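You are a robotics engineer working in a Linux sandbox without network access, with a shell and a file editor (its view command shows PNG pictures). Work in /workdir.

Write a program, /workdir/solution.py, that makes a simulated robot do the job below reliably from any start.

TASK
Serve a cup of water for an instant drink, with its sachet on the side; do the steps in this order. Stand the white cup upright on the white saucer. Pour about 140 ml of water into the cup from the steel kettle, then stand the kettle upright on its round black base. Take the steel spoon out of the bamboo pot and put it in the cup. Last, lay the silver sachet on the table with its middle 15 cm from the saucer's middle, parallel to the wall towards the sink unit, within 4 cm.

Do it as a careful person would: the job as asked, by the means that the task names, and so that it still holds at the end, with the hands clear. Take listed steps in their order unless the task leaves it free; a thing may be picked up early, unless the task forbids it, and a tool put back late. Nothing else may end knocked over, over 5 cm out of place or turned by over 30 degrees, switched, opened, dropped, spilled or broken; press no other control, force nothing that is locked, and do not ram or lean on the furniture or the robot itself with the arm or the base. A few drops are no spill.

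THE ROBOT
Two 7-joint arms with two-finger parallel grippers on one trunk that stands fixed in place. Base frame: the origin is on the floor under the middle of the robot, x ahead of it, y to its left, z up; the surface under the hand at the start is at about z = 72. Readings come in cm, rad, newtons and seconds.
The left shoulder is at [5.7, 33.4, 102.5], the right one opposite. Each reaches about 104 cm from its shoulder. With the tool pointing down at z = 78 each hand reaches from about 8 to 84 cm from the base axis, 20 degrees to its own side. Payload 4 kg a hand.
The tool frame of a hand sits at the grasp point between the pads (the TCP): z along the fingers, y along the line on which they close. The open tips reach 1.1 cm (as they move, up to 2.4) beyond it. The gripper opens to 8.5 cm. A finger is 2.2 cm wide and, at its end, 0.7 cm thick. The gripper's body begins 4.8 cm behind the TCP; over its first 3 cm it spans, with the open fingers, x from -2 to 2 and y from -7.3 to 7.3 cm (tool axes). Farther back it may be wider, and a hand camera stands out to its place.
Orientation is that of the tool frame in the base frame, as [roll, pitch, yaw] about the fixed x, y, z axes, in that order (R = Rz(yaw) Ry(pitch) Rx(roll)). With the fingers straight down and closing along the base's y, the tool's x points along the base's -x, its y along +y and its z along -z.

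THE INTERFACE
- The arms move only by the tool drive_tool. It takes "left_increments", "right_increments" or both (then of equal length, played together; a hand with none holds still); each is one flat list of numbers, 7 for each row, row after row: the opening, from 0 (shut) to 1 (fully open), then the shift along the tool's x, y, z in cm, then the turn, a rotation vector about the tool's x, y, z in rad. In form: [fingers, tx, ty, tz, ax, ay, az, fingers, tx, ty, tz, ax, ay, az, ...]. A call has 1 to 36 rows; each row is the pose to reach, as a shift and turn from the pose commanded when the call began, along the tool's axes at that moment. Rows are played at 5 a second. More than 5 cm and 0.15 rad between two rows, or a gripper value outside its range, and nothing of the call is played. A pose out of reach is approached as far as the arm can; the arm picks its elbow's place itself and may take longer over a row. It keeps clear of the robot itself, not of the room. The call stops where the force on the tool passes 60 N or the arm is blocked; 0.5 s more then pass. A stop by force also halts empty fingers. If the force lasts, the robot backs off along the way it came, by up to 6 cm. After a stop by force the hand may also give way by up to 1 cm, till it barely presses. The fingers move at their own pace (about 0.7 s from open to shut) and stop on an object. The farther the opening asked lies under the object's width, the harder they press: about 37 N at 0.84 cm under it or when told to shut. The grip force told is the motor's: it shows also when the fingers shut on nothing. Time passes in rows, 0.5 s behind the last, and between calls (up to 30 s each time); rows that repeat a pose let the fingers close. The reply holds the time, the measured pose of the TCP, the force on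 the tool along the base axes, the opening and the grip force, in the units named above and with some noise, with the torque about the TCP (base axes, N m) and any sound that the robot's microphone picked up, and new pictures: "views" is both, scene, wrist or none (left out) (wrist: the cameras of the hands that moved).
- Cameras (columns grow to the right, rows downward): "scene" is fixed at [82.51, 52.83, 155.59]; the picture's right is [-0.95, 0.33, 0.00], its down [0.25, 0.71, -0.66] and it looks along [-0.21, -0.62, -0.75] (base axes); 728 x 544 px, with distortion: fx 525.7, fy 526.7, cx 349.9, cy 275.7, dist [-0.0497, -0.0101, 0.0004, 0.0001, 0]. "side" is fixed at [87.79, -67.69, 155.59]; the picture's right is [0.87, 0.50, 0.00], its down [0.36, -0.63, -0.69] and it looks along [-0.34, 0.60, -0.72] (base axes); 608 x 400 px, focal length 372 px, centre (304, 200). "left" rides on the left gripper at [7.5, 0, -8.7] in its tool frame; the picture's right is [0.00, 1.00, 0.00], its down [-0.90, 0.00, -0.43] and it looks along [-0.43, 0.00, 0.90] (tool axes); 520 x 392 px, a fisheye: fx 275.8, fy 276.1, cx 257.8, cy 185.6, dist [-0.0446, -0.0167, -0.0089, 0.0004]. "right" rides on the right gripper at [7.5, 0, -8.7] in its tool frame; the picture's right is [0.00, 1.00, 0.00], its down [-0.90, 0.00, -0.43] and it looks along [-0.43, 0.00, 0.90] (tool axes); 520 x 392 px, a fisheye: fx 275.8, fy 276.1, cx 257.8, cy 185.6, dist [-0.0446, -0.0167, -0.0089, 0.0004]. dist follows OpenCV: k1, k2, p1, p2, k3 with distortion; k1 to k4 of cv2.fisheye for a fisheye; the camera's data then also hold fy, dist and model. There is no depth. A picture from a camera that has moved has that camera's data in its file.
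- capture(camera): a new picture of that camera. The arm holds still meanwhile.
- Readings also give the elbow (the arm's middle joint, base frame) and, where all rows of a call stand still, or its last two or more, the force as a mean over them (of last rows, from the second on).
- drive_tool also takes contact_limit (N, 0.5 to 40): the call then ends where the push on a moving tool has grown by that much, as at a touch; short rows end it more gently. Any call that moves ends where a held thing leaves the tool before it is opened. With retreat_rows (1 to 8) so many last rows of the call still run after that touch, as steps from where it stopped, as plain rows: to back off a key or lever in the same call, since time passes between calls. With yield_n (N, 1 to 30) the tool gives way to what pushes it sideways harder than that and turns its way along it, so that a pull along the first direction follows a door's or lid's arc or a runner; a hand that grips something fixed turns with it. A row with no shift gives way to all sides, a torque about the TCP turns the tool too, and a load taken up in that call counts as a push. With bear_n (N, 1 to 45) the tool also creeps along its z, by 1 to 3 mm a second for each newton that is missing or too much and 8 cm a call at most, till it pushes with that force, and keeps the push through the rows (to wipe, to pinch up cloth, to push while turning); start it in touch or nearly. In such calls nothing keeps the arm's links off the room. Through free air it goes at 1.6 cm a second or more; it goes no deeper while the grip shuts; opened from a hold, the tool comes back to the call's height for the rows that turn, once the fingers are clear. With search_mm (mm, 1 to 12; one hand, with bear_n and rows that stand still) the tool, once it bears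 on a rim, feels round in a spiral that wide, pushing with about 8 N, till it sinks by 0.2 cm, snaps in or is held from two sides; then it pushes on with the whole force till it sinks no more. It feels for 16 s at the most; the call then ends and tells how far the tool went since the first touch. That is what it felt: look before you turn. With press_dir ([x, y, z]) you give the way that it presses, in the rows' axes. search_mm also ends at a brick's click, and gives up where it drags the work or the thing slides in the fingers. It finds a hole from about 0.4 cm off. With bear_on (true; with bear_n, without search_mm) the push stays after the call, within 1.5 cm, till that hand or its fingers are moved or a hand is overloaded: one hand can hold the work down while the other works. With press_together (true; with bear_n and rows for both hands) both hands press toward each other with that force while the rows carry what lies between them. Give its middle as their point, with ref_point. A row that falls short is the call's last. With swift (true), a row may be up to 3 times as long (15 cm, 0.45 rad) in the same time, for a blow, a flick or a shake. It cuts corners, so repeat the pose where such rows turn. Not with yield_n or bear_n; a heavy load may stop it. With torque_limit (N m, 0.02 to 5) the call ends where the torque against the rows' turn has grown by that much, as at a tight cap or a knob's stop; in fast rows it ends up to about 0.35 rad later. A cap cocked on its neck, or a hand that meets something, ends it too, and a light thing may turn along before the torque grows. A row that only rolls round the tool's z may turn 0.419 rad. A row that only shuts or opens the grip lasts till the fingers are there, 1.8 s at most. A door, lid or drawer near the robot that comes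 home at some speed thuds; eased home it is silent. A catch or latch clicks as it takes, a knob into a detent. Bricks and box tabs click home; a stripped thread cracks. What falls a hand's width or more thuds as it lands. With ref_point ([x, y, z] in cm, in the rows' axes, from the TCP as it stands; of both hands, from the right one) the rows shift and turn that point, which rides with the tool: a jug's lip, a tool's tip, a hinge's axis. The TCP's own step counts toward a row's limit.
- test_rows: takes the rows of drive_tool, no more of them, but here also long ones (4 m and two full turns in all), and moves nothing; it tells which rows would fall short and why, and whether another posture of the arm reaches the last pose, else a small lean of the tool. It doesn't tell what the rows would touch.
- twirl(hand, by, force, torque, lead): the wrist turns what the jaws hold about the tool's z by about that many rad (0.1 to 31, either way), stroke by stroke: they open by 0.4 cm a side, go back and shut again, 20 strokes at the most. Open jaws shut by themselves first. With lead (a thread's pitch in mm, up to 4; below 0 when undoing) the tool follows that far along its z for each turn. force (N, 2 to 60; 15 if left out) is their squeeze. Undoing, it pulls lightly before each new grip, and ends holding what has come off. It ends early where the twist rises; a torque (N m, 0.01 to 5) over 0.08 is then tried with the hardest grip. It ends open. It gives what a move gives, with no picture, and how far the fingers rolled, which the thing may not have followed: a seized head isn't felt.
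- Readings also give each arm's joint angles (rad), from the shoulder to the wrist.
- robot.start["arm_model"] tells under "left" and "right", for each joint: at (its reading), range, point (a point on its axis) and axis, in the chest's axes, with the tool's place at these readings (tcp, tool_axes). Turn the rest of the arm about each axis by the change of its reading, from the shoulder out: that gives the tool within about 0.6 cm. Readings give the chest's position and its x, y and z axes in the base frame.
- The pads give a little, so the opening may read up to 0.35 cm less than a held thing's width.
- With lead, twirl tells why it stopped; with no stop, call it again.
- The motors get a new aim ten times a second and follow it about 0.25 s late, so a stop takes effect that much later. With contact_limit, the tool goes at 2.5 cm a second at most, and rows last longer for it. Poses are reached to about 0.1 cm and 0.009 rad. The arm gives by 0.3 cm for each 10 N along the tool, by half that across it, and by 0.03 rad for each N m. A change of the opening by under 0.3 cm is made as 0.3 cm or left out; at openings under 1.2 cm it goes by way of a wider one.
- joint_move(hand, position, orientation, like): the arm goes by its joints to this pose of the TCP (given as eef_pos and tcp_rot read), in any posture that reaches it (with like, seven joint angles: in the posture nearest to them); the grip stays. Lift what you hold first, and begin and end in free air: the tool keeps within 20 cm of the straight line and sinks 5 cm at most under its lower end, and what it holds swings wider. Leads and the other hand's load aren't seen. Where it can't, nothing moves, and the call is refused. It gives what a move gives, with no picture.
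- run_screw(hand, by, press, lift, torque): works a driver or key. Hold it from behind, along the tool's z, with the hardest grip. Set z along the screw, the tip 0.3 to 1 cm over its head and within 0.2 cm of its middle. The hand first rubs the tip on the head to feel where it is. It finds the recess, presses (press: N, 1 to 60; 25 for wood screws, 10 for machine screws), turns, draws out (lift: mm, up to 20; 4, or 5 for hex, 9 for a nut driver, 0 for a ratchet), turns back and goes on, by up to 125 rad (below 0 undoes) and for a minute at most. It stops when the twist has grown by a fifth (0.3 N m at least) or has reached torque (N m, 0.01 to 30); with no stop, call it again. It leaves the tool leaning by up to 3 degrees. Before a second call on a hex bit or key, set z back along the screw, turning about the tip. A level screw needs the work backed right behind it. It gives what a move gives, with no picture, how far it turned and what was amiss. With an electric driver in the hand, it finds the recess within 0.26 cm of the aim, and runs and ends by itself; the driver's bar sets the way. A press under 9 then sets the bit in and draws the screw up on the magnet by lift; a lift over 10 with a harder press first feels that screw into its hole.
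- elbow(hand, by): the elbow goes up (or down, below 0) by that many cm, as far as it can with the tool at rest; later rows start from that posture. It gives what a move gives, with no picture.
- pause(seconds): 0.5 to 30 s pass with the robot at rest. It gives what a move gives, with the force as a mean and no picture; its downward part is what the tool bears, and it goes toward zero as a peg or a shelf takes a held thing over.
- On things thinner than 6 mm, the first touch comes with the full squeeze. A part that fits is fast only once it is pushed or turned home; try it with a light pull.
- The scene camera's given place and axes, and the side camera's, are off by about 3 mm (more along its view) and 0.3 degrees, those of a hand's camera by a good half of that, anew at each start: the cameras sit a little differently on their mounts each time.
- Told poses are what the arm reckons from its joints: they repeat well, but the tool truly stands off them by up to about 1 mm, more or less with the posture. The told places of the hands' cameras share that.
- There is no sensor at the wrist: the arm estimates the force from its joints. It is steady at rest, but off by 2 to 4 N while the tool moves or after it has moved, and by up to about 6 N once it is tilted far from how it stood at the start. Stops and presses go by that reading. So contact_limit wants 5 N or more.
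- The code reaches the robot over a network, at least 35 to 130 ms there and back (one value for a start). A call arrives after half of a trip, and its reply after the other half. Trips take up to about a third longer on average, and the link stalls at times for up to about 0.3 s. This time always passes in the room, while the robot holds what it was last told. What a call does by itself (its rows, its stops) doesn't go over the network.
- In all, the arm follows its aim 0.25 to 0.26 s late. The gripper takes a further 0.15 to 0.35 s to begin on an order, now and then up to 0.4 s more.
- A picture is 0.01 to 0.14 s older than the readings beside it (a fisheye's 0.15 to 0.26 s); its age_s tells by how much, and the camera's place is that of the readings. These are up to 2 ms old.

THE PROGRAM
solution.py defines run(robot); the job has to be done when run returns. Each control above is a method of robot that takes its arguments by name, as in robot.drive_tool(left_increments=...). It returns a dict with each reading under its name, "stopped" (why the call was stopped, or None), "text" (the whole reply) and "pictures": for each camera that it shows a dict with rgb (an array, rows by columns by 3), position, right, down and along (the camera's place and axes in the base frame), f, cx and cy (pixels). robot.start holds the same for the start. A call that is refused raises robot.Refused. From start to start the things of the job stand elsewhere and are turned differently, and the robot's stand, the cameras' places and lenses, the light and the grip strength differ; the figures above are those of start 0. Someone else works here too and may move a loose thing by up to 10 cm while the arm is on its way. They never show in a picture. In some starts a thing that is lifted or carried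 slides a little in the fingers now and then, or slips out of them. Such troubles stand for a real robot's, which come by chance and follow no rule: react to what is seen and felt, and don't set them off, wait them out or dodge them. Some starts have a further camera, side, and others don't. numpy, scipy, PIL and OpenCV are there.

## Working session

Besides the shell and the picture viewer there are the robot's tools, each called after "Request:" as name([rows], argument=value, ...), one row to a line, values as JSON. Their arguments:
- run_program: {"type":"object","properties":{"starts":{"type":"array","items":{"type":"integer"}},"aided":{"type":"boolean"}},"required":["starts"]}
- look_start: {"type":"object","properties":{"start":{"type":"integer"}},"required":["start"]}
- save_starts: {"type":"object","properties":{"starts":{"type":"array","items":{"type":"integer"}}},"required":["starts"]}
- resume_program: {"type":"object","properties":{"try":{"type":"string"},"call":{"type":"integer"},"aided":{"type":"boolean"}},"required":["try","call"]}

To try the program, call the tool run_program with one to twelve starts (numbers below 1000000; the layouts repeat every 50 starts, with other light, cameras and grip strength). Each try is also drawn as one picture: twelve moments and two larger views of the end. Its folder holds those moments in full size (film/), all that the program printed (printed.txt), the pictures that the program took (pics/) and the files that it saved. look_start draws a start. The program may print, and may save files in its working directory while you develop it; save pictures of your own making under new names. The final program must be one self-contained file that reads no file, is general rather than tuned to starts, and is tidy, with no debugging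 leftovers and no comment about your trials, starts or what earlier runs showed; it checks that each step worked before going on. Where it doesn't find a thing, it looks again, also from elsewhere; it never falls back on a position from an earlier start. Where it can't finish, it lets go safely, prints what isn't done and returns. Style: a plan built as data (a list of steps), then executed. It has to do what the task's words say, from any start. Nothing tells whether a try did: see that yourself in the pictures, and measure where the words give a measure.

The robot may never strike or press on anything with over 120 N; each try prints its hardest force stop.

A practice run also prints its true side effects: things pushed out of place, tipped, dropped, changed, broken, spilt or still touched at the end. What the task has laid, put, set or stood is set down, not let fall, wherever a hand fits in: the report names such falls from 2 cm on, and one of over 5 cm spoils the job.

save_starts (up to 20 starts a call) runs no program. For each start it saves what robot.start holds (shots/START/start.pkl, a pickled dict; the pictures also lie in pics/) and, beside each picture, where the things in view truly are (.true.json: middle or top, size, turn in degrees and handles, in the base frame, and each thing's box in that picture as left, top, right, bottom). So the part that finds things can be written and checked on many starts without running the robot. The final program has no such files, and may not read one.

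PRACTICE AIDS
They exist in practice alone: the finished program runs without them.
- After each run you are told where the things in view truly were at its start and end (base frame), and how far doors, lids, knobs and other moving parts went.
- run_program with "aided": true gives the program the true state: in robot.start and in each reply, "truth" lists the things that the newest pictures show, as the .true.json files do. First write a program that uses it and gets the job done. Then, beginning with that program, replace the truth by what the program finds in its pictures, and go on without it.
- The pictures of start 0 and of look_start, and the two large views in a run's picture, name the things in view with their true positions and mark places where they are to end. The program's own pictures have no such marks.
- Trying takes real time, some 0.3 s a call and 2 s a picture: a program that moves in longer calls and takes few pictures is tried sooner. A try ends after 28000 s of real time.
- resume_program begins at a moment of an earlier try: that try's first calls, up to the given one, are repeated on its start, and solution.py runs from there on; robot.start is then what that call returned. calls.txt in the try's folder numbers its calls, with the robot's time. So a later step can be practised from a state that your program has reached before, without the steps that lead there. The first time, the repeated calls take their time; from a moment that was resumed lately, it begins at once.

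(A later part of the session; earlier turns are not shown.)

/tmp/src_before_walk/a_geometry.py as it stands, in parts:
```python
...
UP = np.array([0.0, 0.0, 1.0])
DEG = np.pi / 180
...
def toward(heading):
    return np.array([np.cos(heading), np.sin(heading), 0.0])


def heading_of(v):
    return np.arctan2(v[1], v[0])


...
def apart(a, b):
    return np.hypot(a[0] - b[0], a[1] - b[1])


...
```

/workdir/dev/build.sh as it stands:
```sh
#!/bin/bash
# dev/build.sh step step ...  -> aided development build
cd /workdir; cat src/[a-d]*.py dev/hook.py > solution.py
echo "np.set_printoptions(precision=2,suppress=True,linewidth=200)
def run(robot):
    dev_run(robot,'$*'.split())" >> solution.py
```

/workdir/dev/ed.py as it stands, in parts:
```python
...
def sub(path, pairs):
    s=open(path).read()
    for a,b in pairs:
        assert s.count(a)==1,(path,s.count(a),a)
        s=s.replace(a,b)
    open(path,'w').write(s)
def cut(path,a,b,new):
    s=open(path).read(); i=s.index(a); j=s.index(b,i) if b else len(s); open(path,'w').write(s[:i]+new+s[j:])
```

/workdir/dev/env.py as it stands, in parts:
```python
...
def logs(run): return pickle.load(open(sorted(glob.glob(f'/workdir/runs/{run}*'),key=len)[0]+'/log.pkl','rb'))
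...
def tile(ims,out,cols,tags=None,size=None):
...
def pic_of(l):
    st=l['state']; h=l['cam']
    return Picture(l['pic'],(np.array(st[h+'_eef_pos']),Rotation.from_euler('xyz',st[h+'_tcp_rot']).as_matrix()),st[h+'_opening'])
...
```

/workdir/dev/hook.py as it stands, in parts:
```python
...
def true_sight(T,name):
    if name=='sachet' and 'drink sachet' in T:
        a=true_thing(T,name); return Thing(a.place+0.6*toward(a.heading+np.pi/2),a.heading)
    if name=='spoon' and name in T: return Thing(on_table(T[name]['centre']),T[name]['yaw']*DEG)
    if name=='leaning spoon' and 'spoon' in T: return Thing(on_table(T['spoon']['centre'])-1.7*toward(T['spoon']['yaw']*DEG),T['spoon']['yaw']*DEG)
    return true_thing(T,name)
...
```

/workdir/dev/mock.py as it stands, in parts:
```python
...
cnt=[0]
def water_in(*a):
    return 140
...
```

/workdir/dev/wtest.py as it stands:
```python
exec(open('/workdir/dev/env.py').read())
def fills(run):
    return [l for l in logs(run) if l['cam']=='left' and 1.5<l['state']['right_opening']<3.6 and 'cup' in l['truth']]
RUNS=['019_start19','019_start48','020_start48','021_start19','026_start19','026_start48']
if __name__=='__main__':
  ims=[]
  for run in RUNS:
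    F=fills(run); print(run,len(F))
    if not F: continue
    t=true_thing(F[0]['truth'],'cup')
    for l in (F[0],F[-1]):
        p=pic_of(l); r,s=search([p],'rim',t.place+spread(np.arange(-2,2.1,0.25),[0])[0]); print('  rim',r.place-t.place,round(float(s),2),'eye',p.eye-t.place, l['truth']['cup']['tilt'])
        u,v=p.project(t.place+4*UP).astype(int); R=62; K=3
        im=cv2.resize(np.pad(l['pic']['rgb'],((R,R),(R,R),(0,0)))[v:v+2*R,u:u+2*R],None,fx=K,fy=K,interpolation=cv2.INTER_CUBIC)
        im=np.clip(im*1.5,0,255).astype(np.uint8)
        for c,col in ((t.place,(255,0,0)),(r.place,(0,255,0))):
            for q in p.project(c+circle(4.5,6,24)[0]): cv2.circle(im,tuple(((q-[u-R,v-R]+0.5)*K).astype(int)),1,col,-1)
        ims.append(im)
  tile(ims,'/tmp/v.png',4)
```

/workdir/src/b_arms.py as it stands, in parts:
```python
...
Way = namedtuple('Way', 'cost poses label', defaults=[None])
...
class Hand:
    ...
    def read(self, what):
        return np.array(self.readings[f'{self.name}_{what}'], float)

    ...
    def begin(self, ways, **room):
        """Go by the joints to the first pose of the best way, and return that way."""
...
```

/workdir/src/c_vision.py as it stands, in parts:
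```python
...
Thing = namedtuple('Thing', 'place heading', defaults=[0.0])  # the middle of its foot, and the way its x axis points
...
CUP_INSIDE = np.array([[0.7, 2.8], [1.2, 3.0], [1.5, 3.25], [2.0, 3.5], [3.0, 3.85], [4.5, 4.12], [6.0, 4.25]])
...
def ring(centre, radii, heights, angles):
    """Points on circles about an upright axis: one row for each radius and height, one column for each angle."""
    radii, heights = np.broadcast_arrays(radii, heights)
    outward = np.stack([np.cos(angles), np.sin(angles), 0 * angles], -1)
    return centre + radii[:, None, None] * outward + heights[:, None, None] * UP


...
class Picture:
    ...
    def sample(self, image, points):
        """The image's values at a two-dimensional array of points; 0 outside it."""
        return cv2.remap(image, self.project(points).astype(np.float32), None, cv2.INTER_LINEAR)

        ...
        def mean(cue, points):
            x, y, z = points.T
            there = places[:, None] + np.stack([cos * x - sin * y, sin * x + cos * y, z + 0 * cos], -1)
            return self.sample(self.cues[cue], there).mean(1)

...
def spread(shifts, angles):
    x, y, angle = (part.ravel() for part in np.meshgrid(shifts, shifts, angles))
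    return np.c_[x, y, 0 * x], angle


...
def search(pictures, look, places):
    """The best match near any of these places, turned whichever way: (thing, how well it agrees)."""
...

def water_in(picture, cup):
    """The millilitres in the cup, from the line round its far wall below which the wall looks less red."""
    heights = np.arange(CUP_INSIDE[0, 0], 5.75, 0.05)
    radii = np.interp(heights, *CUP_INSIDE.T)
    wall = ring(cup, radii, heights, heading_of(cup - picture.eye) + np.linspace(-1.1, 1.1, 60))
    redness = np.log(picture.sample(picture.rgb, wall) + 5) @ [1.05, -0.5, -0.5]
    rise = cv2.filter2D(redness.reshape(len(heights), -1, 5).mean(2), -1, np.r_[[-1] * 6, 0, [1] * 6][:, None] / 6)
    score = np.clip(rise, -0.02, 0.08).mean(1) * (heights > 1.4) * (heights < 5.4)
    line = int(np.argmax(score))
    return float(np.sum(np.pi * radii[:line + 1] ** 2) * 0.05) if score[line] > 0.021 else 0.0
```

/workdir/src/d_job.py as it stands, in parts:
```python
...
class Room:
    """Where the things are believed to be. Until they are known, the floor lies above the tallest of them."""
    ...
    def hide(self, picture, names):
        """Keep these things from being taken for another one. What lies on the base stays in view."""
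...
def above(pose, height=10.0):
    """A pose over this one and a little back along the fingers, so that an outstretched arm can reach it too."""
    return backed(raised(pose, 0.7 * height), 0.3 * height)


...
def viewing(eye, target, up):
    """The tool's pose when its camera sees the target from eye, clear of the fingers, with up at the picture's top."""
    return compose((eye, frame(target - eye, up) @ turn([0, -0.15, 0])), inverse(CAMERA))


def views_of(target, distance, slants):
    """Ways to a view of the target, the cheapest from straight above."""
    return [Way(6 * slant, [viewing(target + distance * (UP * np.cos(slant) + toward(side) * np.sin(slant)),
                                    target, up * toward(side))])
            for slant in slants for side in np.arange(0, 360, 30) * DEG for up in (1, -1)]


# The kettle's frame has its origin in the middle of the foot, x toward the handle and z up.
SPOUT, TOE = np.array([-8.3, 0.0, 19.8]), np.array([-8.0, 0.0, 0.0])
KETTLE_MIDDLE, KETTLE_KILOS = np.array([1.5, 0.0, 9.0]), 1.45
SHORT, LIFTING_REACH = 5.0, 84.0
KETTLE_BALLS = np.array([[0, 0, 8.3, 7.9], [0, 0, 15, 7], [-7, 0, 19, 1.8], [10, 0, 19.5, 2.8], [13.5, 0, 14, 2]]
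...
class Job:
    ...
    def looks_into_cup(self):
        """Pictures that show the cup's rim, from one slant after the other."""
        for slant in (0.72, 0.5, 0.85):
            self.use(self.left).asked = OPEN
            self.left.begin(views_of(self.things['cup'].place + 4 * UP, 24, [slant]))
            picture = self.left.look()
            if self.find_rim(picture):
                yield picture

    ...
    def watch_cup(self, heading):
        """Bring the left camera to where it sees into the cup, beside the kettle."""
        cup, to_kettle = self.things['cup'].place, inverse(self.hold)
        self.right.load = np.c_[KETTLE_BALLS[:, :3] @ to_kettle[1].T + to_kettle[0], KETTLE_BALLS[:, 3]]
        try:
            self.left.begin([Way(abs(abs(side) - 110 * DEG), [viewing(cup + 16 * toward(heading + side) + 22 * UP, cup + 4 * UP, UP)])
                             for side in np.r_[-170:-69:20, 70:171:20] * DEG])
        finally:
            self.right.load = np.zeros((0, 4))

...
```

```bash
cd /workdir && export OMP_NUM_THREADS=1 && python3 - <<'E'
exec(open('dev/ed.py').read())
cut('src/c_vision.py','def water_in',None,'''def water_in(picture, cup):
    """The millilitres in the cup, from the line round its far wall below which the wall looks less red."""
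    heights = np.arange(CUP_INSIDE[0, 0], 5.75, 0.05)
    radii = np.interp(heights, *CUP_INSIDE.T)
    wall = ring(cup, radii, heights, heading_of(cup - picture.eye) + np.linspace(-1.3, 1.3, 78))
    strips = picture.sample(picture.rgb, wall).reshape(len(heights), -1, 6, 3).mean(2) + 5
    rise = cv2.filter2D(np.log(strips) @ [1.05, -0.5, -0.5], -1, np.r_[[-1] * 6, 0, [1] * 6][:, None] / 6)
    light = strips[heights > 1.7].mean((0, 2))  # the line fades in the shade
    score = np.average(np.clip(rise, -0.02, 0.08), 1, light ** 4) * (heights > 1.4) * (heights < 5.4)
    line = int(np.argmax(score))
    return float(np.sum(np.pi * radii[:line + 1] ** 2) * 0.05) if score[line] > 0.021 else 0.0


''')
sub('src/d_job.py',[
('''def views_of(target, distance, slants):
    """Ways to a view of the target, the cheapest from straight above."""
    return [Way(6 * slant, [viewing(target + distance * (UP * np.cos(slant) + toward(side) * np.sin(slant)),
                                    target, up * toward(side))])
            for slant in slants for side in np.arange(0, 360, 30) * DEG for up in (1, -1)]
''','''def views_of(target, distance, slants):
    """Ways to a view of the target, labelled with the side that it is seen from; the cheapest from straight above."""
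    return [Way(6 * slant, [viewing(target + distance * (UP * np.cos(slant) + toward(side) * np.sin(slant)),
                                    target, up * toward(side))], side)
            for slant in slants for side in np.arange(0, 360, 30) * DEG for up in (1, -1)]


def with_the_light(views):
    """Prefer the views into the cup that have the room's light, which comes from the robot's left, behind them."""
    return [view._replace(cost=view.cost + 5 * (1 - np.cos(view.label - 105 * DEG))) for view in views]
'''),
('''            self.left.begin(views_of(self.things['cup'].place + 4 * UP, 24, [slant]))
''','''            self.left.begin(with_the_light(views_of(self.things['cup'].place + 4 * UP, 24, [slant])))
'''),
('''        try:
            self.left.begin([Way(abs(abs(side) - 110 * DEG), [viewing(cup + 16 * toward(heading + side) + 22 * UP, cup + 4 * UP, UP)])
                             for side in np.r_[-170:-69:20, 70:171:20] * DEG])
''','''        views = [Way(abs(abs(side - heading) - 110 * DEG), [viewing(cup + 16 * toward(side) + 22 * UP, cup + 4 * UP, UP)], side)
                 for side in heading + np.r_[-170:-69:20, 70:171:20] * DEG]
        try:
            self.left.begin(with_the_light(views))
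''')])
E
cat dev/steps; cat dev/mockall.sh; sed -n 1,200p dev/mock.py
```

```text
0 1 2 3 4 5 6 withdraw
#!/bin/bash
cd /workdir; export OMP_NUM_THREADS=1
(python3 dev/mock.py 'range(25)' $* > /tmp/a.txt 2>&1 & python3 dev/mock.py 'range(25,50)' $* > /tmp/b.txt 2>&1; wait); cat /tmp/a.txt /tmp/b.txt > /tmp/mock.txt; grep -iE "trouble|DIAG" /tmp/mock.txt | grep -v '^--' | cut -c1-130 | head -${N:-20}; grep -E '^bad|Error' /tmp/mock.txt; grep -o 'sim [0-9]*' /tmp/mock.txt | awk '{s+=$2; if($2>m)m=$2} END{print "mean sim",s/NR,"max",m}'
"""kinematic offline test: python3 dev/mock.py 'range(50)' step step ..."""
import sys,glob,json,pickle,time
src=''.join(open(f).read() for f in sorted(glob.glob('/workdir/src/[a-d]*.py')))+open('/workdir/dev/hook.py').read()
exec(compile(src,'all','exec'))
np.set_printoptions(precision=2,suppress=True,linewidth=200)
class Mock:
    class Refused(Exception): pass
    def __init__(s,i):
        s.start=pickle.load(open(f'/workdir/shots/{i}/start.pkl','rb')); T={}
        for f in glob.glob(f'/workdir/shots/{i}/pics/*.true.json'):
            for t in json.load(open(f))['things']: T[t['name']]=t
        s.start['truth']=list(T.values()); s.t=0; s.ch={}; s.q={}; s.cmd={}; s.g={}; s.jm=0
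        for h in ('left','right'):
            c=s.ch[h]=Chain(s.start,h); c.low,c.high=np.array(s.start['arm_model'][h]['range']).T; s.q[h]=np.array(s.start[h+'_joint angles']); s.cmd[h]=s.fk(h); s.g[h]=8.5
    def fk(s,h): return tuple(a[0] for a in s.ch[h].forward(s.q[h][None])[:2])
    def rep(s):
        r={'stopped':None,'clock':s.t}
        for h in ('left','right'):
            p,R=s.fk(h); r.update({h+'_force':[0,0,-20.0*(p[2]>92)],h+'_gripper_force':0,h+'_eef_pos':p,h+'_tcp_rot':Rotation.from_matrix(R).as_euler('xyz'),h+'_joint angles':s.q[h],h+'_opening':s.g[h]})
        return r
    def drive_tool(s,**kw):
        for h in ('left','right'):
            if h+'_increments' in kw:
                rows=np.reshape(kw[h+'_increments'],(-1,7)); assert len(rows)<=36; last=s.cmd[h]
                for r in rows:
                    pose=compose(s.cmd[h],(r[1:4],turn(r[4:]))); assert steps_between(last,pose,5,0.15)==1; last=pose
                    s.q[h]=s.ch[h].approach(s.q[h][None],*pose,4)[0][0]; s.g[h]=max(0.7,r[0]*8.5)
                s.cmd[h]=last; s.t+=0.5+0.2*len(rows)
        return s.rep()
    def joint_move(s,hand,position,orientation,like):
        d=0.7+np.abs(s.q[hand]-like).max()/0.35; s.t+=d; s.jm+=d; s.q[hand]=np.array(like); s.cmd[hand]=s.fk(hand); return s.rep()
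    def pause(s,seconds): s.t+=seconds; return s.rep()
Hand.look=lambda s:None
Hand.squeeze=lambda s,o,*a:s.grip(o)
class MockJob(DevJob):
    def survey(self):
        T=truth(self.left.robot.start); t=T['pale worktable top']; t=np.array(t.get('top',t.get('centre')))
        self.overview([46.0,22.0,122.0])
        for n in ('cup','saucer','kettle','base','sachet','leaning spoon'): self.things[n]=true_sight(T,n)
        self.things['pot']=Thing(t+[2.3,29,0]); self.things['mug']=Thing(t+[16.95,-37.05,0]); self.things['leaning spoon']=Thing(t+[2.3,29,0],142*DEG)
        self.room.wall=max(t[0]+36.75,self.things['base'].place[0]+9.5); self.room.edge=t[0]-36.75
        self.measure(self.right,'kettle'); self.room.floor=TABLE; self.measure(self.left,'pot')
    def sight(self,p,name,*a,**k):
        if name=='leaning spoon': self.things[name]=Thing(self.things['pot'].place,142*DEG); return np.inf if 'spoon' in self.things else 0
        return 0
    def confirm(self,*a,**k): pass
    def cup_is_filled(self): return Job.cup_is_filled(self)
    def kettle_is_on_base(self): return Job.kettle_is_on_base(self)
    def fill(self,t): t(72*DEG)
    def skip(self):
        t=self.things; t['cup']=Thing(on_table(t['saucer'].place,SAUCER_WELL),t['cup'].heading); t['kettle']=Thing(on_table(t['base'].place,BASE_TOP),170*DEG)
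    def drag_sachet(self,h,p): print('drag'+h.name[0],end=' '); Job.drag_sachet(self,h,p)
    def lay_sachet(self,h,p): print('lay'+h.name[0]+'%.0f'%(np.arccos(min(1,-p[1][1][2,2]))/DEG),end=' '); Job.lay_sachet(self,h,p)
    def move_sachet(self,places):
        try: Job.move_sachet(self,places)
        except Trouble:
            t=self.things['sachet']; print(t.place.round(),round(t.heading/DEG),np.round(places[0]))
            for w,r in ((self.ways_to_lay(t,places),dict(taken='sachet')),(self.ways_to_drag(t,places[0]),dict(taken='sachet',opening=2.5))):
                for h in (self.right,self.left): diag(self.use(h),w,**r)
            raise
    def find_rim(self,p): return True
cnt=[0]
def water_in(*a):
    return 140
DevJob.verbose=False
_b,_c=Hand.begin,Hand.choose
def lab(w):
    if isinstance(w.label,float): print('%.0f'%(w.label/DEG),end=' ')
    return w
def diag(s,ways,**room):
    n=len(ways); ways=[w for w in ways if np.isfinite(w.cost)]; print('  DIAG',s.name,'ways',n,'finite',len(ways),end=' ')
    if not ways: return
    print('ranked',len(s.rank(ways,**room)),end=' ')
    c=s.clearance; s.clearance=lambda q,**k:np.full(len(q),5.0); r=s.rank(ways,**room); s.clearance=c
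    print('reachable',len(r),end=' ')
    best=None
    if 0:
        for k in range(len(ways[0].poses)):
            s.clearance=lambda q,**k:np.full(len(q),5.0); print(len(s.rank([Way(0,[w.poses[k],w.poses[k]]) for w in ways],**room)),ways[0].poses[k][0].round(),end=' '); s.clearance=c
    for _,w,q in r[:60]:
        g=[]; q=q[None]
        for a,b in zip(w.poses[:1]+w.poses,w.poses):
            m=9
            for p in between(a,b,4): q=s.chain.approach(q,*p,5)[0]; m=min(m,c(q,**room)[0])
            g.append(m)
        if best is None or min(g)>min(best): best=g
    print(np.array(best))
def _begin(s,ways,**k):
    try: return lab(_b(s,ways,**k))
    except Trouble: diag(s,ways,**k); raise
Hand.begin=_begin; Hand.choose=lambda s,*a,**k:lab(_c(s,*a,**k))
if __name__=='__main__':
    bad=[]
    for i in eval(sys.argv[1]):
        cnt[0]=0; m=Mock(i); t=time.time(); print(i,end=': ')
        job,ok=dev_run(m,sys.argv[2:],MockJob); print('sim %.0f (jm %.0f) cpu %.0f'%(m.t,m.jm,time.time()-t),'kettle %.0f'%(job.things['kettle'].heading/DEG) if 'kettle' in job.things else '',flush=True)
        if not ok: bad.append(i)
    print('bad',bad)
```

```bash
cd /workdir && export OMP_NUM_THREADS=1 && python3 - <<'E'
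exec(open('dev/wtest.py').read().split("if __name__")[0])
import os
for d in sorted(glob.glob('runs/02[6-9]_*')+glob.glob('runs/033*')):
    run=d.split('/')[-1]
    try: L=logs(run)
    except Exception: continue
    out=[]
    for l in L:
        if l['tag']=='rim' and 'cup' in l['truth']:
            c=l['things']['cup'][0]; p=pic_of(l); out.append('%.0f(s%.0f a%.0f)'%(_water_in(p,c),np.arctan2(apart(p.eye,c),p.eye[2]-c[2]-4)/DEG,heading_of(p.eye-c)/DEG%360))
    print(run,*out)
E
(timeout 500 python3 dev/mock.py '[7,16,20,25,38,14]' $(cat dev/steps) 2>&1 | cut -c1-200)
```

```text
026_start19 0(s27 a256) 200(s42 a257) 0(s27 a227) 0(s1 a152) 0(s42 a100) 181(s1 a161)
026_start48 0(s28 a246) 0(s1 a161) 0(s42 a101) 206(s1 a279) 184(s1 a90)
027_start0 0(s28 a245) 0(s1 a143) 0(s0 a63)
027_start19 0(s27 a257) 0(s1 a228) 0(s2 a64)
027_start48 0(s27 a245) 0(s1 a144) 0(s0 a192) 0(s0 a153)
028_start22 0(s1 a49) 0(s41 a81) 144(s41 a180) 111(s0 a343)
028_start25 0(s0 a93) 0(s42 a90) 149(s41 a60) 149(s1 a221)
028_start40 0(s22 a60) 0(s42 a100) 149(s41 a90) 139(s1 a217) 133(s0 a129) 200(s1 a165)
028_start7 0(s1 a72) 0(s41 a61) 0(s29 a61) 0(s49 a60) 0(s42 a61) 0(s29 a61) 0(s49 a60) 0(s42 a61) 0(s29 a61) 0(s49 a61) 0(s42 a61) 0(s29 a60) 0(s49 a60)
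029_start20 0(s0 a192) 0(s42 a100) 131(s41 a91)
029_start39 0(s1 a61) 0(s42 a91) 139(s41 a150) 141(s1 a81)
029_start7 0(s1 a64) 0(s42 a20) 144(s41 a61) 133(s1 a119) 133(s1 a76) 133(s1 a104) 131(s1 a95) 131(s1 a106) 128(s1 a73)
029_start75 80(s0 a209) 0(s42 a90) 131(s42 a60) 123(s0 a317)
033_start10 200(s1 a295) 0(s42 a90) 139(s42 a89)
033_start16 0(s1 a116) 0(s42 a110) 136(s40 a181)
033_start20 0(s1 a164) 0(s42 a99) 139(s42 a90)
033_start38 99(s1 a60) 0(s42 a100) 136(s41 a90)
7: 330 270 210 layl50 270 210 30 210 120 156 150 240 70 90 60 300   land d71 h155 side210 c0.7 strain 21.2 -150 210 270 90 60 90 385 210 90 layr0 180 sim 396 (jm 63) cpu 17 kettle 155
16: 150 120 30 layr36 240 270 60 270 270 -155 180 200 110 90 210 240   land d97 h143 side198 c0.9 strain 36.7 -162 210 300 300 300 150 367 180 0 layl22 270 sim 392 (jm 69) cpu 15 kettle 143
20: 60 150 180 180 60 90 90 60 -67 30 220 110 90 180 30   land d93 h107 side162 c2.1 strain 35.9 162 210 150 150 270 330 22 30 180 dragr 180 180 layl22 300 sim 425 (jm 89) cpu 16 kettle 107
25: 120 300 150 330 60 90 240 90 -146 30 220 90 90 210 0   land d88 h143 side198 c0.6 strain 33.8 -162 180 120 300 60 120 30 210 30 dragl 330 150 dragl 300 120 layl0 120 sim 401 (jm 49) cpu 17 kettle 
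38: 300 300 240 240 240 270 240 270 42 300 210 100 90 180 180   land d96 h133 side198 c0.9 strain 35.9 -162 180 300 300 270 120 68 60 210 layr36 300 sim 356 (jm 71) cpu 10 kettle 133
14: 330 120 180 180 0 210 210 270 99 300 210 100 90 210 90   land d88 h107 side162 c2.0 strain 36.3 162 180 120 120 60 270 75 60 180 layl50 300 sim 367 (jm 74) cpu 10 kettle 107
bad []
```

```bash
cd /workdir && dev/build.sh 0 1 2 3 4 5 6 withdraw
```

```text
(no output)
```

Request:
run_program(starts=[66,88,120,125], aided=true)

```text
start 66: the program ran to its end; ended at 460 s after 269 calls; force stops 0; side effects: none; picture: runs/037_start66/film.png
truly, at the start (base frame, cm): cup middle [44.3, 14.6, 75.0], turned 82.0 degrees; saucer middle [65.3, -3.0, 72.9], turned -90.0 degrees; electric kettle middle [46.7, -33.9, 82.9], turned -15.0 degrees; kettle base top [100.1, -12.7, 73.6], turned -18.0 degrees; spoon middle [73.7, 21.1, 79.9], turned 142.0 degrees; drink sachet middle [81.9, -3.3, 72.5], turned -108.0 degrees; pale worktable top top [72.7, -9.0, 72.0], turned -90.0 degrees; kettle lid middle [43.3, -33.0, 92.6], turned to -0.0 degrees (shut 0.0, open 78.0); kettle switch middle [53.6, -35.8, 93.7], turned to 0.0 degrees (shut 0.0, open 14.0); bamboo pot middle [75.0, 20.0, 77.0], turned -90.0 degrees
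truly, at the end (base frame, cm): cup middle [65.5, -1.7, 75.5], turned 84.0 degrees; saucer middle [65.3, -3.0, 72.9], turned -90.0 degrees; electric kettle middle [97.9, -10.8, 84.5], turned 139.0 degrees; kettle base top [100.6, -12.8, 73.6], turned -21.0 degrees; spoon middle [69.6, -2.5, 78.1], turned -176.0 degrees; drink sachet middle [65.4, -18.6, 72.5], turned 27.0 degrees; pale worktable top top [72.7, -9.0, 72.0], turned -90.0 degrees
truly, parts that move: kettle lid turns from 0 (shut) to 78 (open) degrees: -0 at the start, -0 to -0 on the way, -0 at the end; kettle switch turns from 0 (shut) to 14 (open) degrees: 0 at the start, 0 to 0 on the way, 0 at the end
  pinch r-1 t-0.5 y-1 sp [ 0.4 -0.5 -0.2] g2.6/32
  water from 69.0 deg: 44 48 58 71 87 99 111 123 133
  filled True ['139']
  land d97 h143 side198 c1.0 strain 36.7   see#54 kettle off 0.2 sc 0.69 err 0.7 3
  on base 0.21 (array([ 0.43, -0.64, -0.01]), 'tilt 0.2')

start 88: the program ran to its end; ended at 432 s after 264 calls; force stops 0; side effects: none; picture: runs/037_start88/film.png
truly, at the start (base frame, cm): cup middle [63.8, 35.2, 75.0], turned 23.0 degrees; saucer middle [52.5, 5.5, 72.9], turned -90.0 degrees; electric kettle middle [48.2, -28.2, 82.9], turned 128.0 degrees; kettle base top [100.9, -22.7, 73.6], turned -6.0 degrees; spoon middle [73.7, 21.1, 79.9], turned 142.0 degrees; drink sachet middle [86.1, 0.4, 72.5], turned -60.0 degrees; pale worktable top top [72.7, -9.0, 72.0], turned -90.0 degrees; kettle switch middle [43.8, -22.6, 93.7], turned to 0.0 degrees (shut 0.0, open 14.0); kettle lid middle [50.3, -31.0, 92.6], turned to -0.0 degrees (shut 0.0, open 78.0); bamboo pot middle [75.0, 20.0, 77.0], turned -90.0 degrees
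truly, at the end (base frame, cm): cup middle [53.8, 6.0, 75.5], turned 25.0 degrees; saucer middle [52.5, 5.5, 72.9], turned -90.0 degrees; electric kettle middle [99.2, -20.4, 84.5], turned 130.0 degrees; kettle base top [101.1, -22.7, 73.6], turned -6.0 degrees; spoon middle [54.1, 9.4, 78.1], turned -112.0 degrees; drink sachet middle [52.7, -9.8, 72.5], turned 30.0 degrees; pale worktable top top [72.7, -9.0, 72.0], turned -90.0 degrees
truly, parts that move: kettle switch turns from 0 (shut) to 14 (open) degrees: 0 at the start, 0 to 0 on the way, 0 at the end; kettle lid turns from 0 (shut) to 78 (open) degrees: -0 at the start, -0 to -0 on the way, -0 at the end
  see#13 saucer off 0.0 sc 0.62 err 0.1 0
  pinch r2 t-0.8 y2 sp [-0.4  1.1 -0. ] g2.6/22
  water from 73.8 deg: 42 64 78 96 106 116 128
  filled True ['133']
  land d96 h131 side186 c0.5 strain 35.8   on base 0.16 (array([ 0.51, -0.49,  0.02]), 'tilt 0.2')

start 120: the program ran to its end; ended at 566 s after 395 calls; force stops 0; side effects: none; picture: runs/037_start120/film.png
truly, at the start (base frame, cm): cup middle [50.7, 42.4, 75.0], turned -83.0 degrees; saucer middle [47.0, 13.8, 72.9], turned -90.0 degrees; electric kettle middle [68.5, -16.6, 82.9], turned -93.0 degrees; kettle base top [98.8, -31.9, 73.6], turned 28.0 degrees; spoon middle [78.7, 21.1, 79.9], turned 142.0 degrees; drink sachet middle [98.5, -1.1, 72.5], turned -130.0 degrees; pale worktable top top [77.7, -9.0, 72.0], turned -90.0 degrees; kettle lid middle [68.7, -13.1, 92.6], turned to -0.0 degrees (shut 0.0, open 78.0); kettle switch middle [68.2, -23.7, 93.7], turned to 0.0 degrees (shut 0.0, open 14.0)
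truly, at the end (base frame, cm): cup middle [47.3, 12.9, 75.5], turned -85.0 degrees; saucer middle [47.0, 13.8, 72.9], turned -90.0 degrees; electric kettle middle [68.5, -16.6, 82.9], turned -93.0 degrees; kettle base top [98.8, -31.9, 73.6], turned 28.0 degrees; spoon middle [78.7, 21.1, 79.9], turned 142.0 degrees; drink sachet middle [98.5, -1.1, 72.5], turned -130.0 degrees; pale worktable top top [77.7, -9.0, 72.0], turned -90.0 degrees; kettle lid middle [68.7, -13.1, 92.6], turned to -0.0 degrees (shut 0.0, open 78.0); bamboo pot middle [80.0, 20.0, 77.0], turned -90.0 degrees; kettle switch middle [68.2, -23.7, 93.7], turned to 0.0 degrees (shut 0.0, open 14.0)
truly, parts that move: kettle lid turns from 0 (shut) to 78 (open) degrees: -0 at the start, -0 to -0 on the way, -0 at the end; kettle switch turns from 0 (shut) to 14 (open) degrees: 0 at the start, 0 to 0 on the way, 0 at the end
  see#12 saucer off 6.4 sc 0.40 err 6.2 0
  see#13 saucer off 6.2 sc 0.61 err 0.3 0
  see#14 saucer off inf sc 0.34 err 7.2 0
  see#19 saucer off inf sc 0.43 err 0.4 0
  see#20 saucer off inf sc 0.40 err 0.2 0
  see#25 saucer off inf sc 0.42 err 0.4 0
  see#26 saucer off inf sc 0.41 err 0.2 0
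Could not check the step "stand the cup on the saucer": the saucer is not to be found.
  see#27 saucer off inf sc 0.40 err 0.4 0
  see#28 saucer off inf sc 0.40 err 0.2 0
  see#33 saucer off inf sc 0.43 err 0.3 0
  see#34 saucer off inf sc 0.40 err 0.2 0
  see#39 saucer off inf sc 0.42 err 0.4 0
  see#40 saucer off inf sc 0.40 err 0.2 0
Trouble while trying to stand the cup on the saucer: the saucer is not to be found.
  see#41 saucer off inf sc 0.35 err 0.4 0
  see#42 saucer off 0.5 sc 0.57 err 0.4 0
  see#43 saucer off inf sc 0.37 err 0.4 0
  see#44 saucer off 0.1 sc 0.59 err 0.4 0
  see#45 cup off inf sc 0.30 err 8.2 20
  see#46 cup off inf sc 0.35 err 10.4 20
  see#51 cup off inf sc 0.36 err 16.1 48
  see#52 cup off inf sc 0.32 err 9.1 19
  see#57 cup off inf sc 0.37 err 16.2 48
  see#58 cup off inf sc 0.38 err 11.1 76
Trouble while trying to stand the cup on the saucer: the cup is not to be found.
  see#59 saucer off inf sc 0.46 err 0.4 0
  see#60 saucer off inf sc 0.40 err 0.2 0
  see#65 saucer off inf sc 0.42 err 0.4 0
  see#66 saucer off inf sc 0.42 err 0.2 0
  see#71 saucer off inf sc 0.45 err 0.4 0
  see#72 saucer off inf sc 0.41 err 0.2 0
Could not check the step "stand the cup on the saucer": the saucer is not to be found.
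  see#73 saucer off inf sc 0.44 err 0.4 0
  see#74 saucer off inf sc 0.41 err 0.2 0
  see#79 saucer off inf sc 0.43 err 0.4 0
  see#80 saucer off inf sc 0.40 err 0.2 0
Trouble while trying to stand the cup on the saucer: left hand: fell short.
  see#81 saucer off inf sc 0.54 err 0.4 0
  see#82 saucer off inf sc 0.35 err 15.4 0
  see#87 saucer off inf sc 0.42 err 0.3 0
  see#88 saucer off inf sc 0.41 err 0.2 0
  see#93 saucer off inf sc 0.41 err 0.4 0
  see#94 saucer off inf sc 0.41 err 0.2 0
Could not check the step "stand the cup on the saucer": the saucer is not to be found.
TROUBLE in 2 step failed

start 125: the program ran to its end; ended at 512 s after 318 calls; force stops 0; side effects: none; picture: runs/037_start125/film.png
truly, at the start (base frame, cm): cup middle [42.5, 37.9, 75.0], turned -165.0 degrees; saucer middle [44.9, 9.5, 72.9], turned -90.0 degrees; electric kettle middle [56.9, -24.5, 82.9], turned -14.0 degrees; kettle base top [91.5, -12.2, 73.6], turned 121.0 degrees; spoon middle [73.7, 26.1, 79.9], turned 141.0 degrees; drink sachet middle [84.5, 27.1, 72.5], turned 18.0 degrees; pale worktable top top [72.7, -4.0, 72.0], turned -90.0 degrees; kettle lid middle [53.5, -23.6, 92.6], turned to -0.0 degrees (shut 0.0, open 78.0); kettle switch middle [63.8, -26.2, 93.7], turned to 0.0 degrees (shut 0.0, open 14.0)
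truly, at the end (base frame, cm): cup middle [43.4, 9.0, 75.5], turned -163.0 degrees; saucer middle [44.9, 9.5, 72.9], turned -90.0 degrees; electric kettle middle [88.8, -10.0, 84.8], turned 147.0 degrees; kettle base top [91.8, -12.2, 73.6], turned 124.0 degrees; spoon middle [48.0, 11.5, 79.2], turned -150.0 degrees; drink sachet middle [44.1, -5.7, 72.5], turned -72.0 degrees; pale worktable top top [72.7, -4.0, 72.0], turned -90.0 degrees; kitchen scale tare button middle [68.4, -70.5, 73.9], slid to -0.0 (shut 0.0, open 0.2)
truly, parts that move: kettle lid turns from 0 (shut) to 78 (open) degrees: -0 at the start, -0 to -0 on the way, -0 at the end; kettle switch turns from 0 (shut) to 14 (open) degrees: 0 at the start, 0 to 0 on the way, 0 at the end; kitchen scale tare button slides from 0 (shut) to 2 (open) mm: -0 at the start, -0 to -0 on the way, -0 at the end
  see#13 saucer off 0.0 sc 0.64 err 0.2 0
  pinch r0 t-0.3 y0 sp [ 0.  -0.  -0.2] g2.6/36
  water from 74.6 deg: 34 58 69 82 96 106 118 128
  filled True ['139']
  land d88 h143 side198 c0.6 strain 34.2   on base 0.75 (array([ 0.26, -0.18,  0.32]), 'tilt 2.4')
Trouble while trying to put the spoon in the cup: left hand: stopped in row 24 (left hand): the held thing left the tool; the commanded pose is now the measured one.
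  see#62 stirring spoon off inf sc 0.13 err -1.0 0
  see#63 stirring spoon off inf sc 0.30 err -1.0 0
  see#65 leaning spoon off inf sc 0.28 err 22.0 10
  see#66 leaning spoon off inf sc 0.15 err 19.4 8
```

```bash
cd /workdir && export OMP_NUM_THREADS=1 && python3 - <<'E'
exec(open('dev/env.py').read())
L=logs('037_start120'); ims=[];tags=[]
for i in (10,12,13,19):
    p=pic_of(L[i]); ims.append(p.rgb); tags.append('%d %s'%(i,L[i]['tag']))
for i in (10,12,13,19):
    p=pic_of(L[i]); ims.append(128+127*p.cues['pale']); tags.append('pale')
tile(ims,'/tmp/v.png',4,tags,(390,294))
E
```

```text
(no output)
```

View /tmp/v.png

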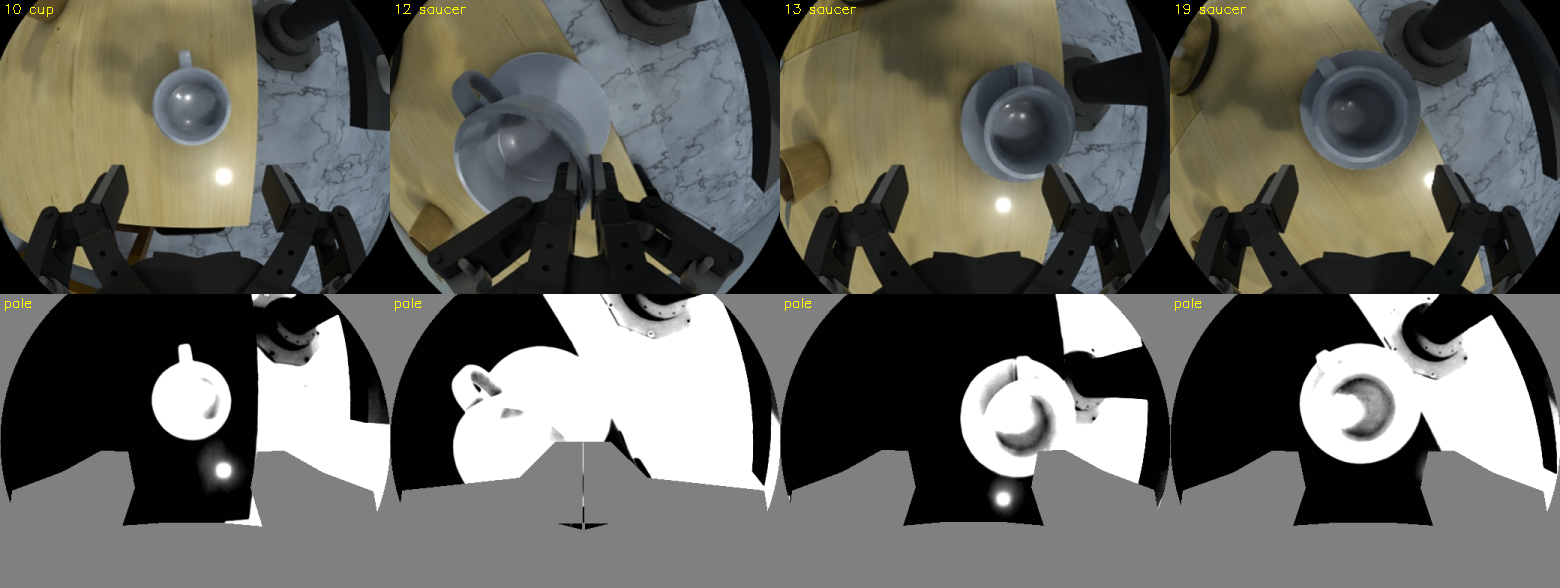

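```bash
cd /workdir && export OMP_NUM_THREADS=1 && cat > dev/sstat.py <<'E'
"""scores of true and best false matches: python3 dev/sstat.py look [hide]"""
exec(open('/workdir/dev/env.py').read())
import os
def all_logs():
    for d in sorted(glob.glob('/workdir/runs/0*')):
        run=d.split('/')[-1]
        if run<'022': continue
        try: L=logs(run)
        except Exception: continue
        for i,l in enumerate(L): yield run,i,l
def stat(name,hide=False,reach=12,worst=8):
    R=[]
    for run,i,l in all_logs():
        if l['tag']!=name: continue
        t=true_sight(l['truth'],name)
        if t is None or (run.startswith('037_start120') and i>45): continue
        t=Thing(np.r_[t.place[:2],l['things'][name][0][2] if 'things' in l and name in l['things'] else t.place[2]],t.heading)
        p=pic_of(l); held=l['state'][l['cam']+'_opening']<3
        if hide and 'things' in l:
            room=Room(); room.things.update({k:Thing(*v) for k,v in l['things'].items()}); room.hide(p,[k for k,v in room.things.items() if k!=name and apart(v.place,t.place)>6])
        b,s=search([p],name,t.place+spread(np.arange(-1,1.1,0.5),[0])[0])
        sh=spread(np.arange(-reach,reach+.1,1),[0])[0]; sh=sh[np.linalg.norm(sh,axis=1)>5]
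        f,fs=search([p],name,t.place+sh)
        if apart(f.place,t.place)<2: fs=0
        R.append((s,apart(b.place,t.place),fs,held,run[:3]+'_'+run[9:],i))
    for held in (False,True):
        r=[x for x in R if x[3]==held]
        if not r: continue
        print(name,'held' if held else '',len(r),'median %.2f'%np.median([x[0] for x in r]),'err max %.1f'%max(x[1] for x in r))
        print('  low true:',' '.join('%.2f(%s#%d)'%(x[0],x[4],x[5]) for x in sorted(r)[:worst]))
        print('  high false:',' '.join('%.2f(%s#%d)'%(x[2],x[4],x[5]) for x in sorted(r,key=lambda x:-x[2])[:worst]))
if __name__=='__main__':
    for n in sys.argv[1].split(','): stat(n,len(sys.argv)>2)
E
(python3 dev/sstat.py saucer,base,pot > /tmp/a.txt 2>&1 & python3 dev/sstat.py cup,kettle,sachet > /tmp/b.txt 2>&1; wait); cat /tmp/a.txt /tmp/b.txt
```

```text
saucer  108 median 0.90 err max 0.5
  low true: 0.39(028_40#27) 0.49(037_120#41) 0.51(037_120#43) 0.57(037_120#14) 0.58(029_20#13) 0.61(029_75#13) 0.61(037_88#13) 0.62(037_120#13)
  high false: 0.43(024_1#7) 0.43(024_1#25) 0.43(024_1#12) 0.42(025_1#12) 0.42(025_1#7) 0.40(037_120#42) 0.39(037_120#44) 0.38(022_102#3)
saucer held 25 median 0.56 err max 0.5
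  low true: 0.38(037_120#12) 0.45(028_40#26) 0.49(029_20#12) 0.50(033_20#12) 0.50(028_7#22) 0.51(029_39#12) 0.51(028_22#13) 0.51(027_0#10)
  high false: 0.43(025_1#11) 0.39(037_120#12) 0.38(024_1#11) 0.37(028_22#13) 0.36(029_75#12) 0.36(027_19#10) 0.35(037_125#12) 0.34(026_19#19)
base  28 median 0.95 err max 0.4
  low true: 0.79(029_20#52) 0.85(022_128#8) 0.85(022_136#8) 0.85(033_20#52) 0.86(033_10#49) 0.86(022_122#8) 0.87(028_22#54) 0.87(022_144#8)
  high false: 0.37(033_38#50) 0.36(033_10#49) 0.34(022_122#8) 0.33(028_22#54) 0.33(037_88#54) 0.32(022_144#8) 0.32(022_116#8) 0.31(037_66#51)
pot  74 median 0.89 err max 0.8
  low true: 0.21(025_4#16) 0.30(025_1#16) 0.57(024_4#22) 0.65(024_1#16) 0.79(029_39#58) 0.80(028_22#58) 0.82(029_39#5) 0.82(028_22#5)
  high false: 0.63(025_4#16) 0.62(025_1#16) 0.45(024_1#16) 0.31(026_19#62) 0.27(027_48#21) 0.27(037_66#55) 0.26(022_128#4) 0.25(027_48#17)
cup  44 median 0.95 err max 3.7
  low true: 0.22(037_120#45) 0.67(026_19#17) 0.72(025_1#9) 0.72(024_1#9) 0.76(025_4#9) 0.79(024_4#15) 0.81(033_16#11) 0.83(037_66#11)
  high false: 0.51(033_20#10) 0.50(029_20#10) 0.46(022_126#2) 0.46(037_66#11) 0.46(037_120#10) 0.45(029_75#10) 0.44(022_134#2) 0.44(022_116#2)
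cup held 4 median 0.46 err max 2.7
  low true: 0.43(025_1#10) 0.43(024_1#10) 0.50(024_4#16) 0.50(025_4#10)
  high false: 0.48(024_1#10) 0.46(025_1#10) 0.42(024_4#16) 0.34(025_4#10)
kettle  121 median 0.89 err max 3.3
  low true: 0.16(024_4#5) 0.17(024_4#4) 0.43(028_7#26) 0.47(028_7#36) 0.47(028_7#31) 0.47(028_7#41) 0.56(028_22#17) 0.58(033_10#52)
  high false: 0.55(033_38#55) 0.54(033_38#54) 0.53(033_38#58) 0.52(033_38#56) 0.51(033_16#57) 0.48(033_38#57) 0.46(029_7#56) 0.46(026_48#17)
sachet  119 median 0.94 err max 1.7
  low true: 0.14(028_40#9) 0.43(028_40#10) 0.78(028_40#7) 0.79(028_22#66) 0.84(028_40#8) 0.85(022_140#9) 0.85(028_22#8) 0.86(028_40#17)
  high false: 0.49(029_75#75) 0.49(028_25#74) 0.49(033_16#7) 0.48(029_75#74) 0.46(022_116#9) 0.45(037_125#81) 0.44(028_22#67) 0.44(037_66#7)
sachet held 2 median 0.43 err max 0.3
  low true: 0.41(025_4#28) 0.45(025_4#29)
  high false: 0.10(025_4#28) 0.10(025_4#29)
```

```bash
cd /workdir && export OMP_NUM_THREADS=1 && python3 - <<'E'
exec(open('dev/env.py').read())
ims=[];tags=[]
for run,i in (('028_start40',27),('037_start120',41),('037_start120',43),('037_start88',13),('028_start7',26),('028_start22',17),('033_start10',52),('025_start4',16),('028_start40',9),('028_start40',10),('026_start19',17),('024_start4',22)):
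    l=logs(run)[i]; ims.append(l['pic']['rgb']*1.2); tags.append('%s#%d %s'%(run,i,l['tag']))
tile(ims,'/tmp/v.png',4,tags,(390,294))
E
```

```text
(no output)
```

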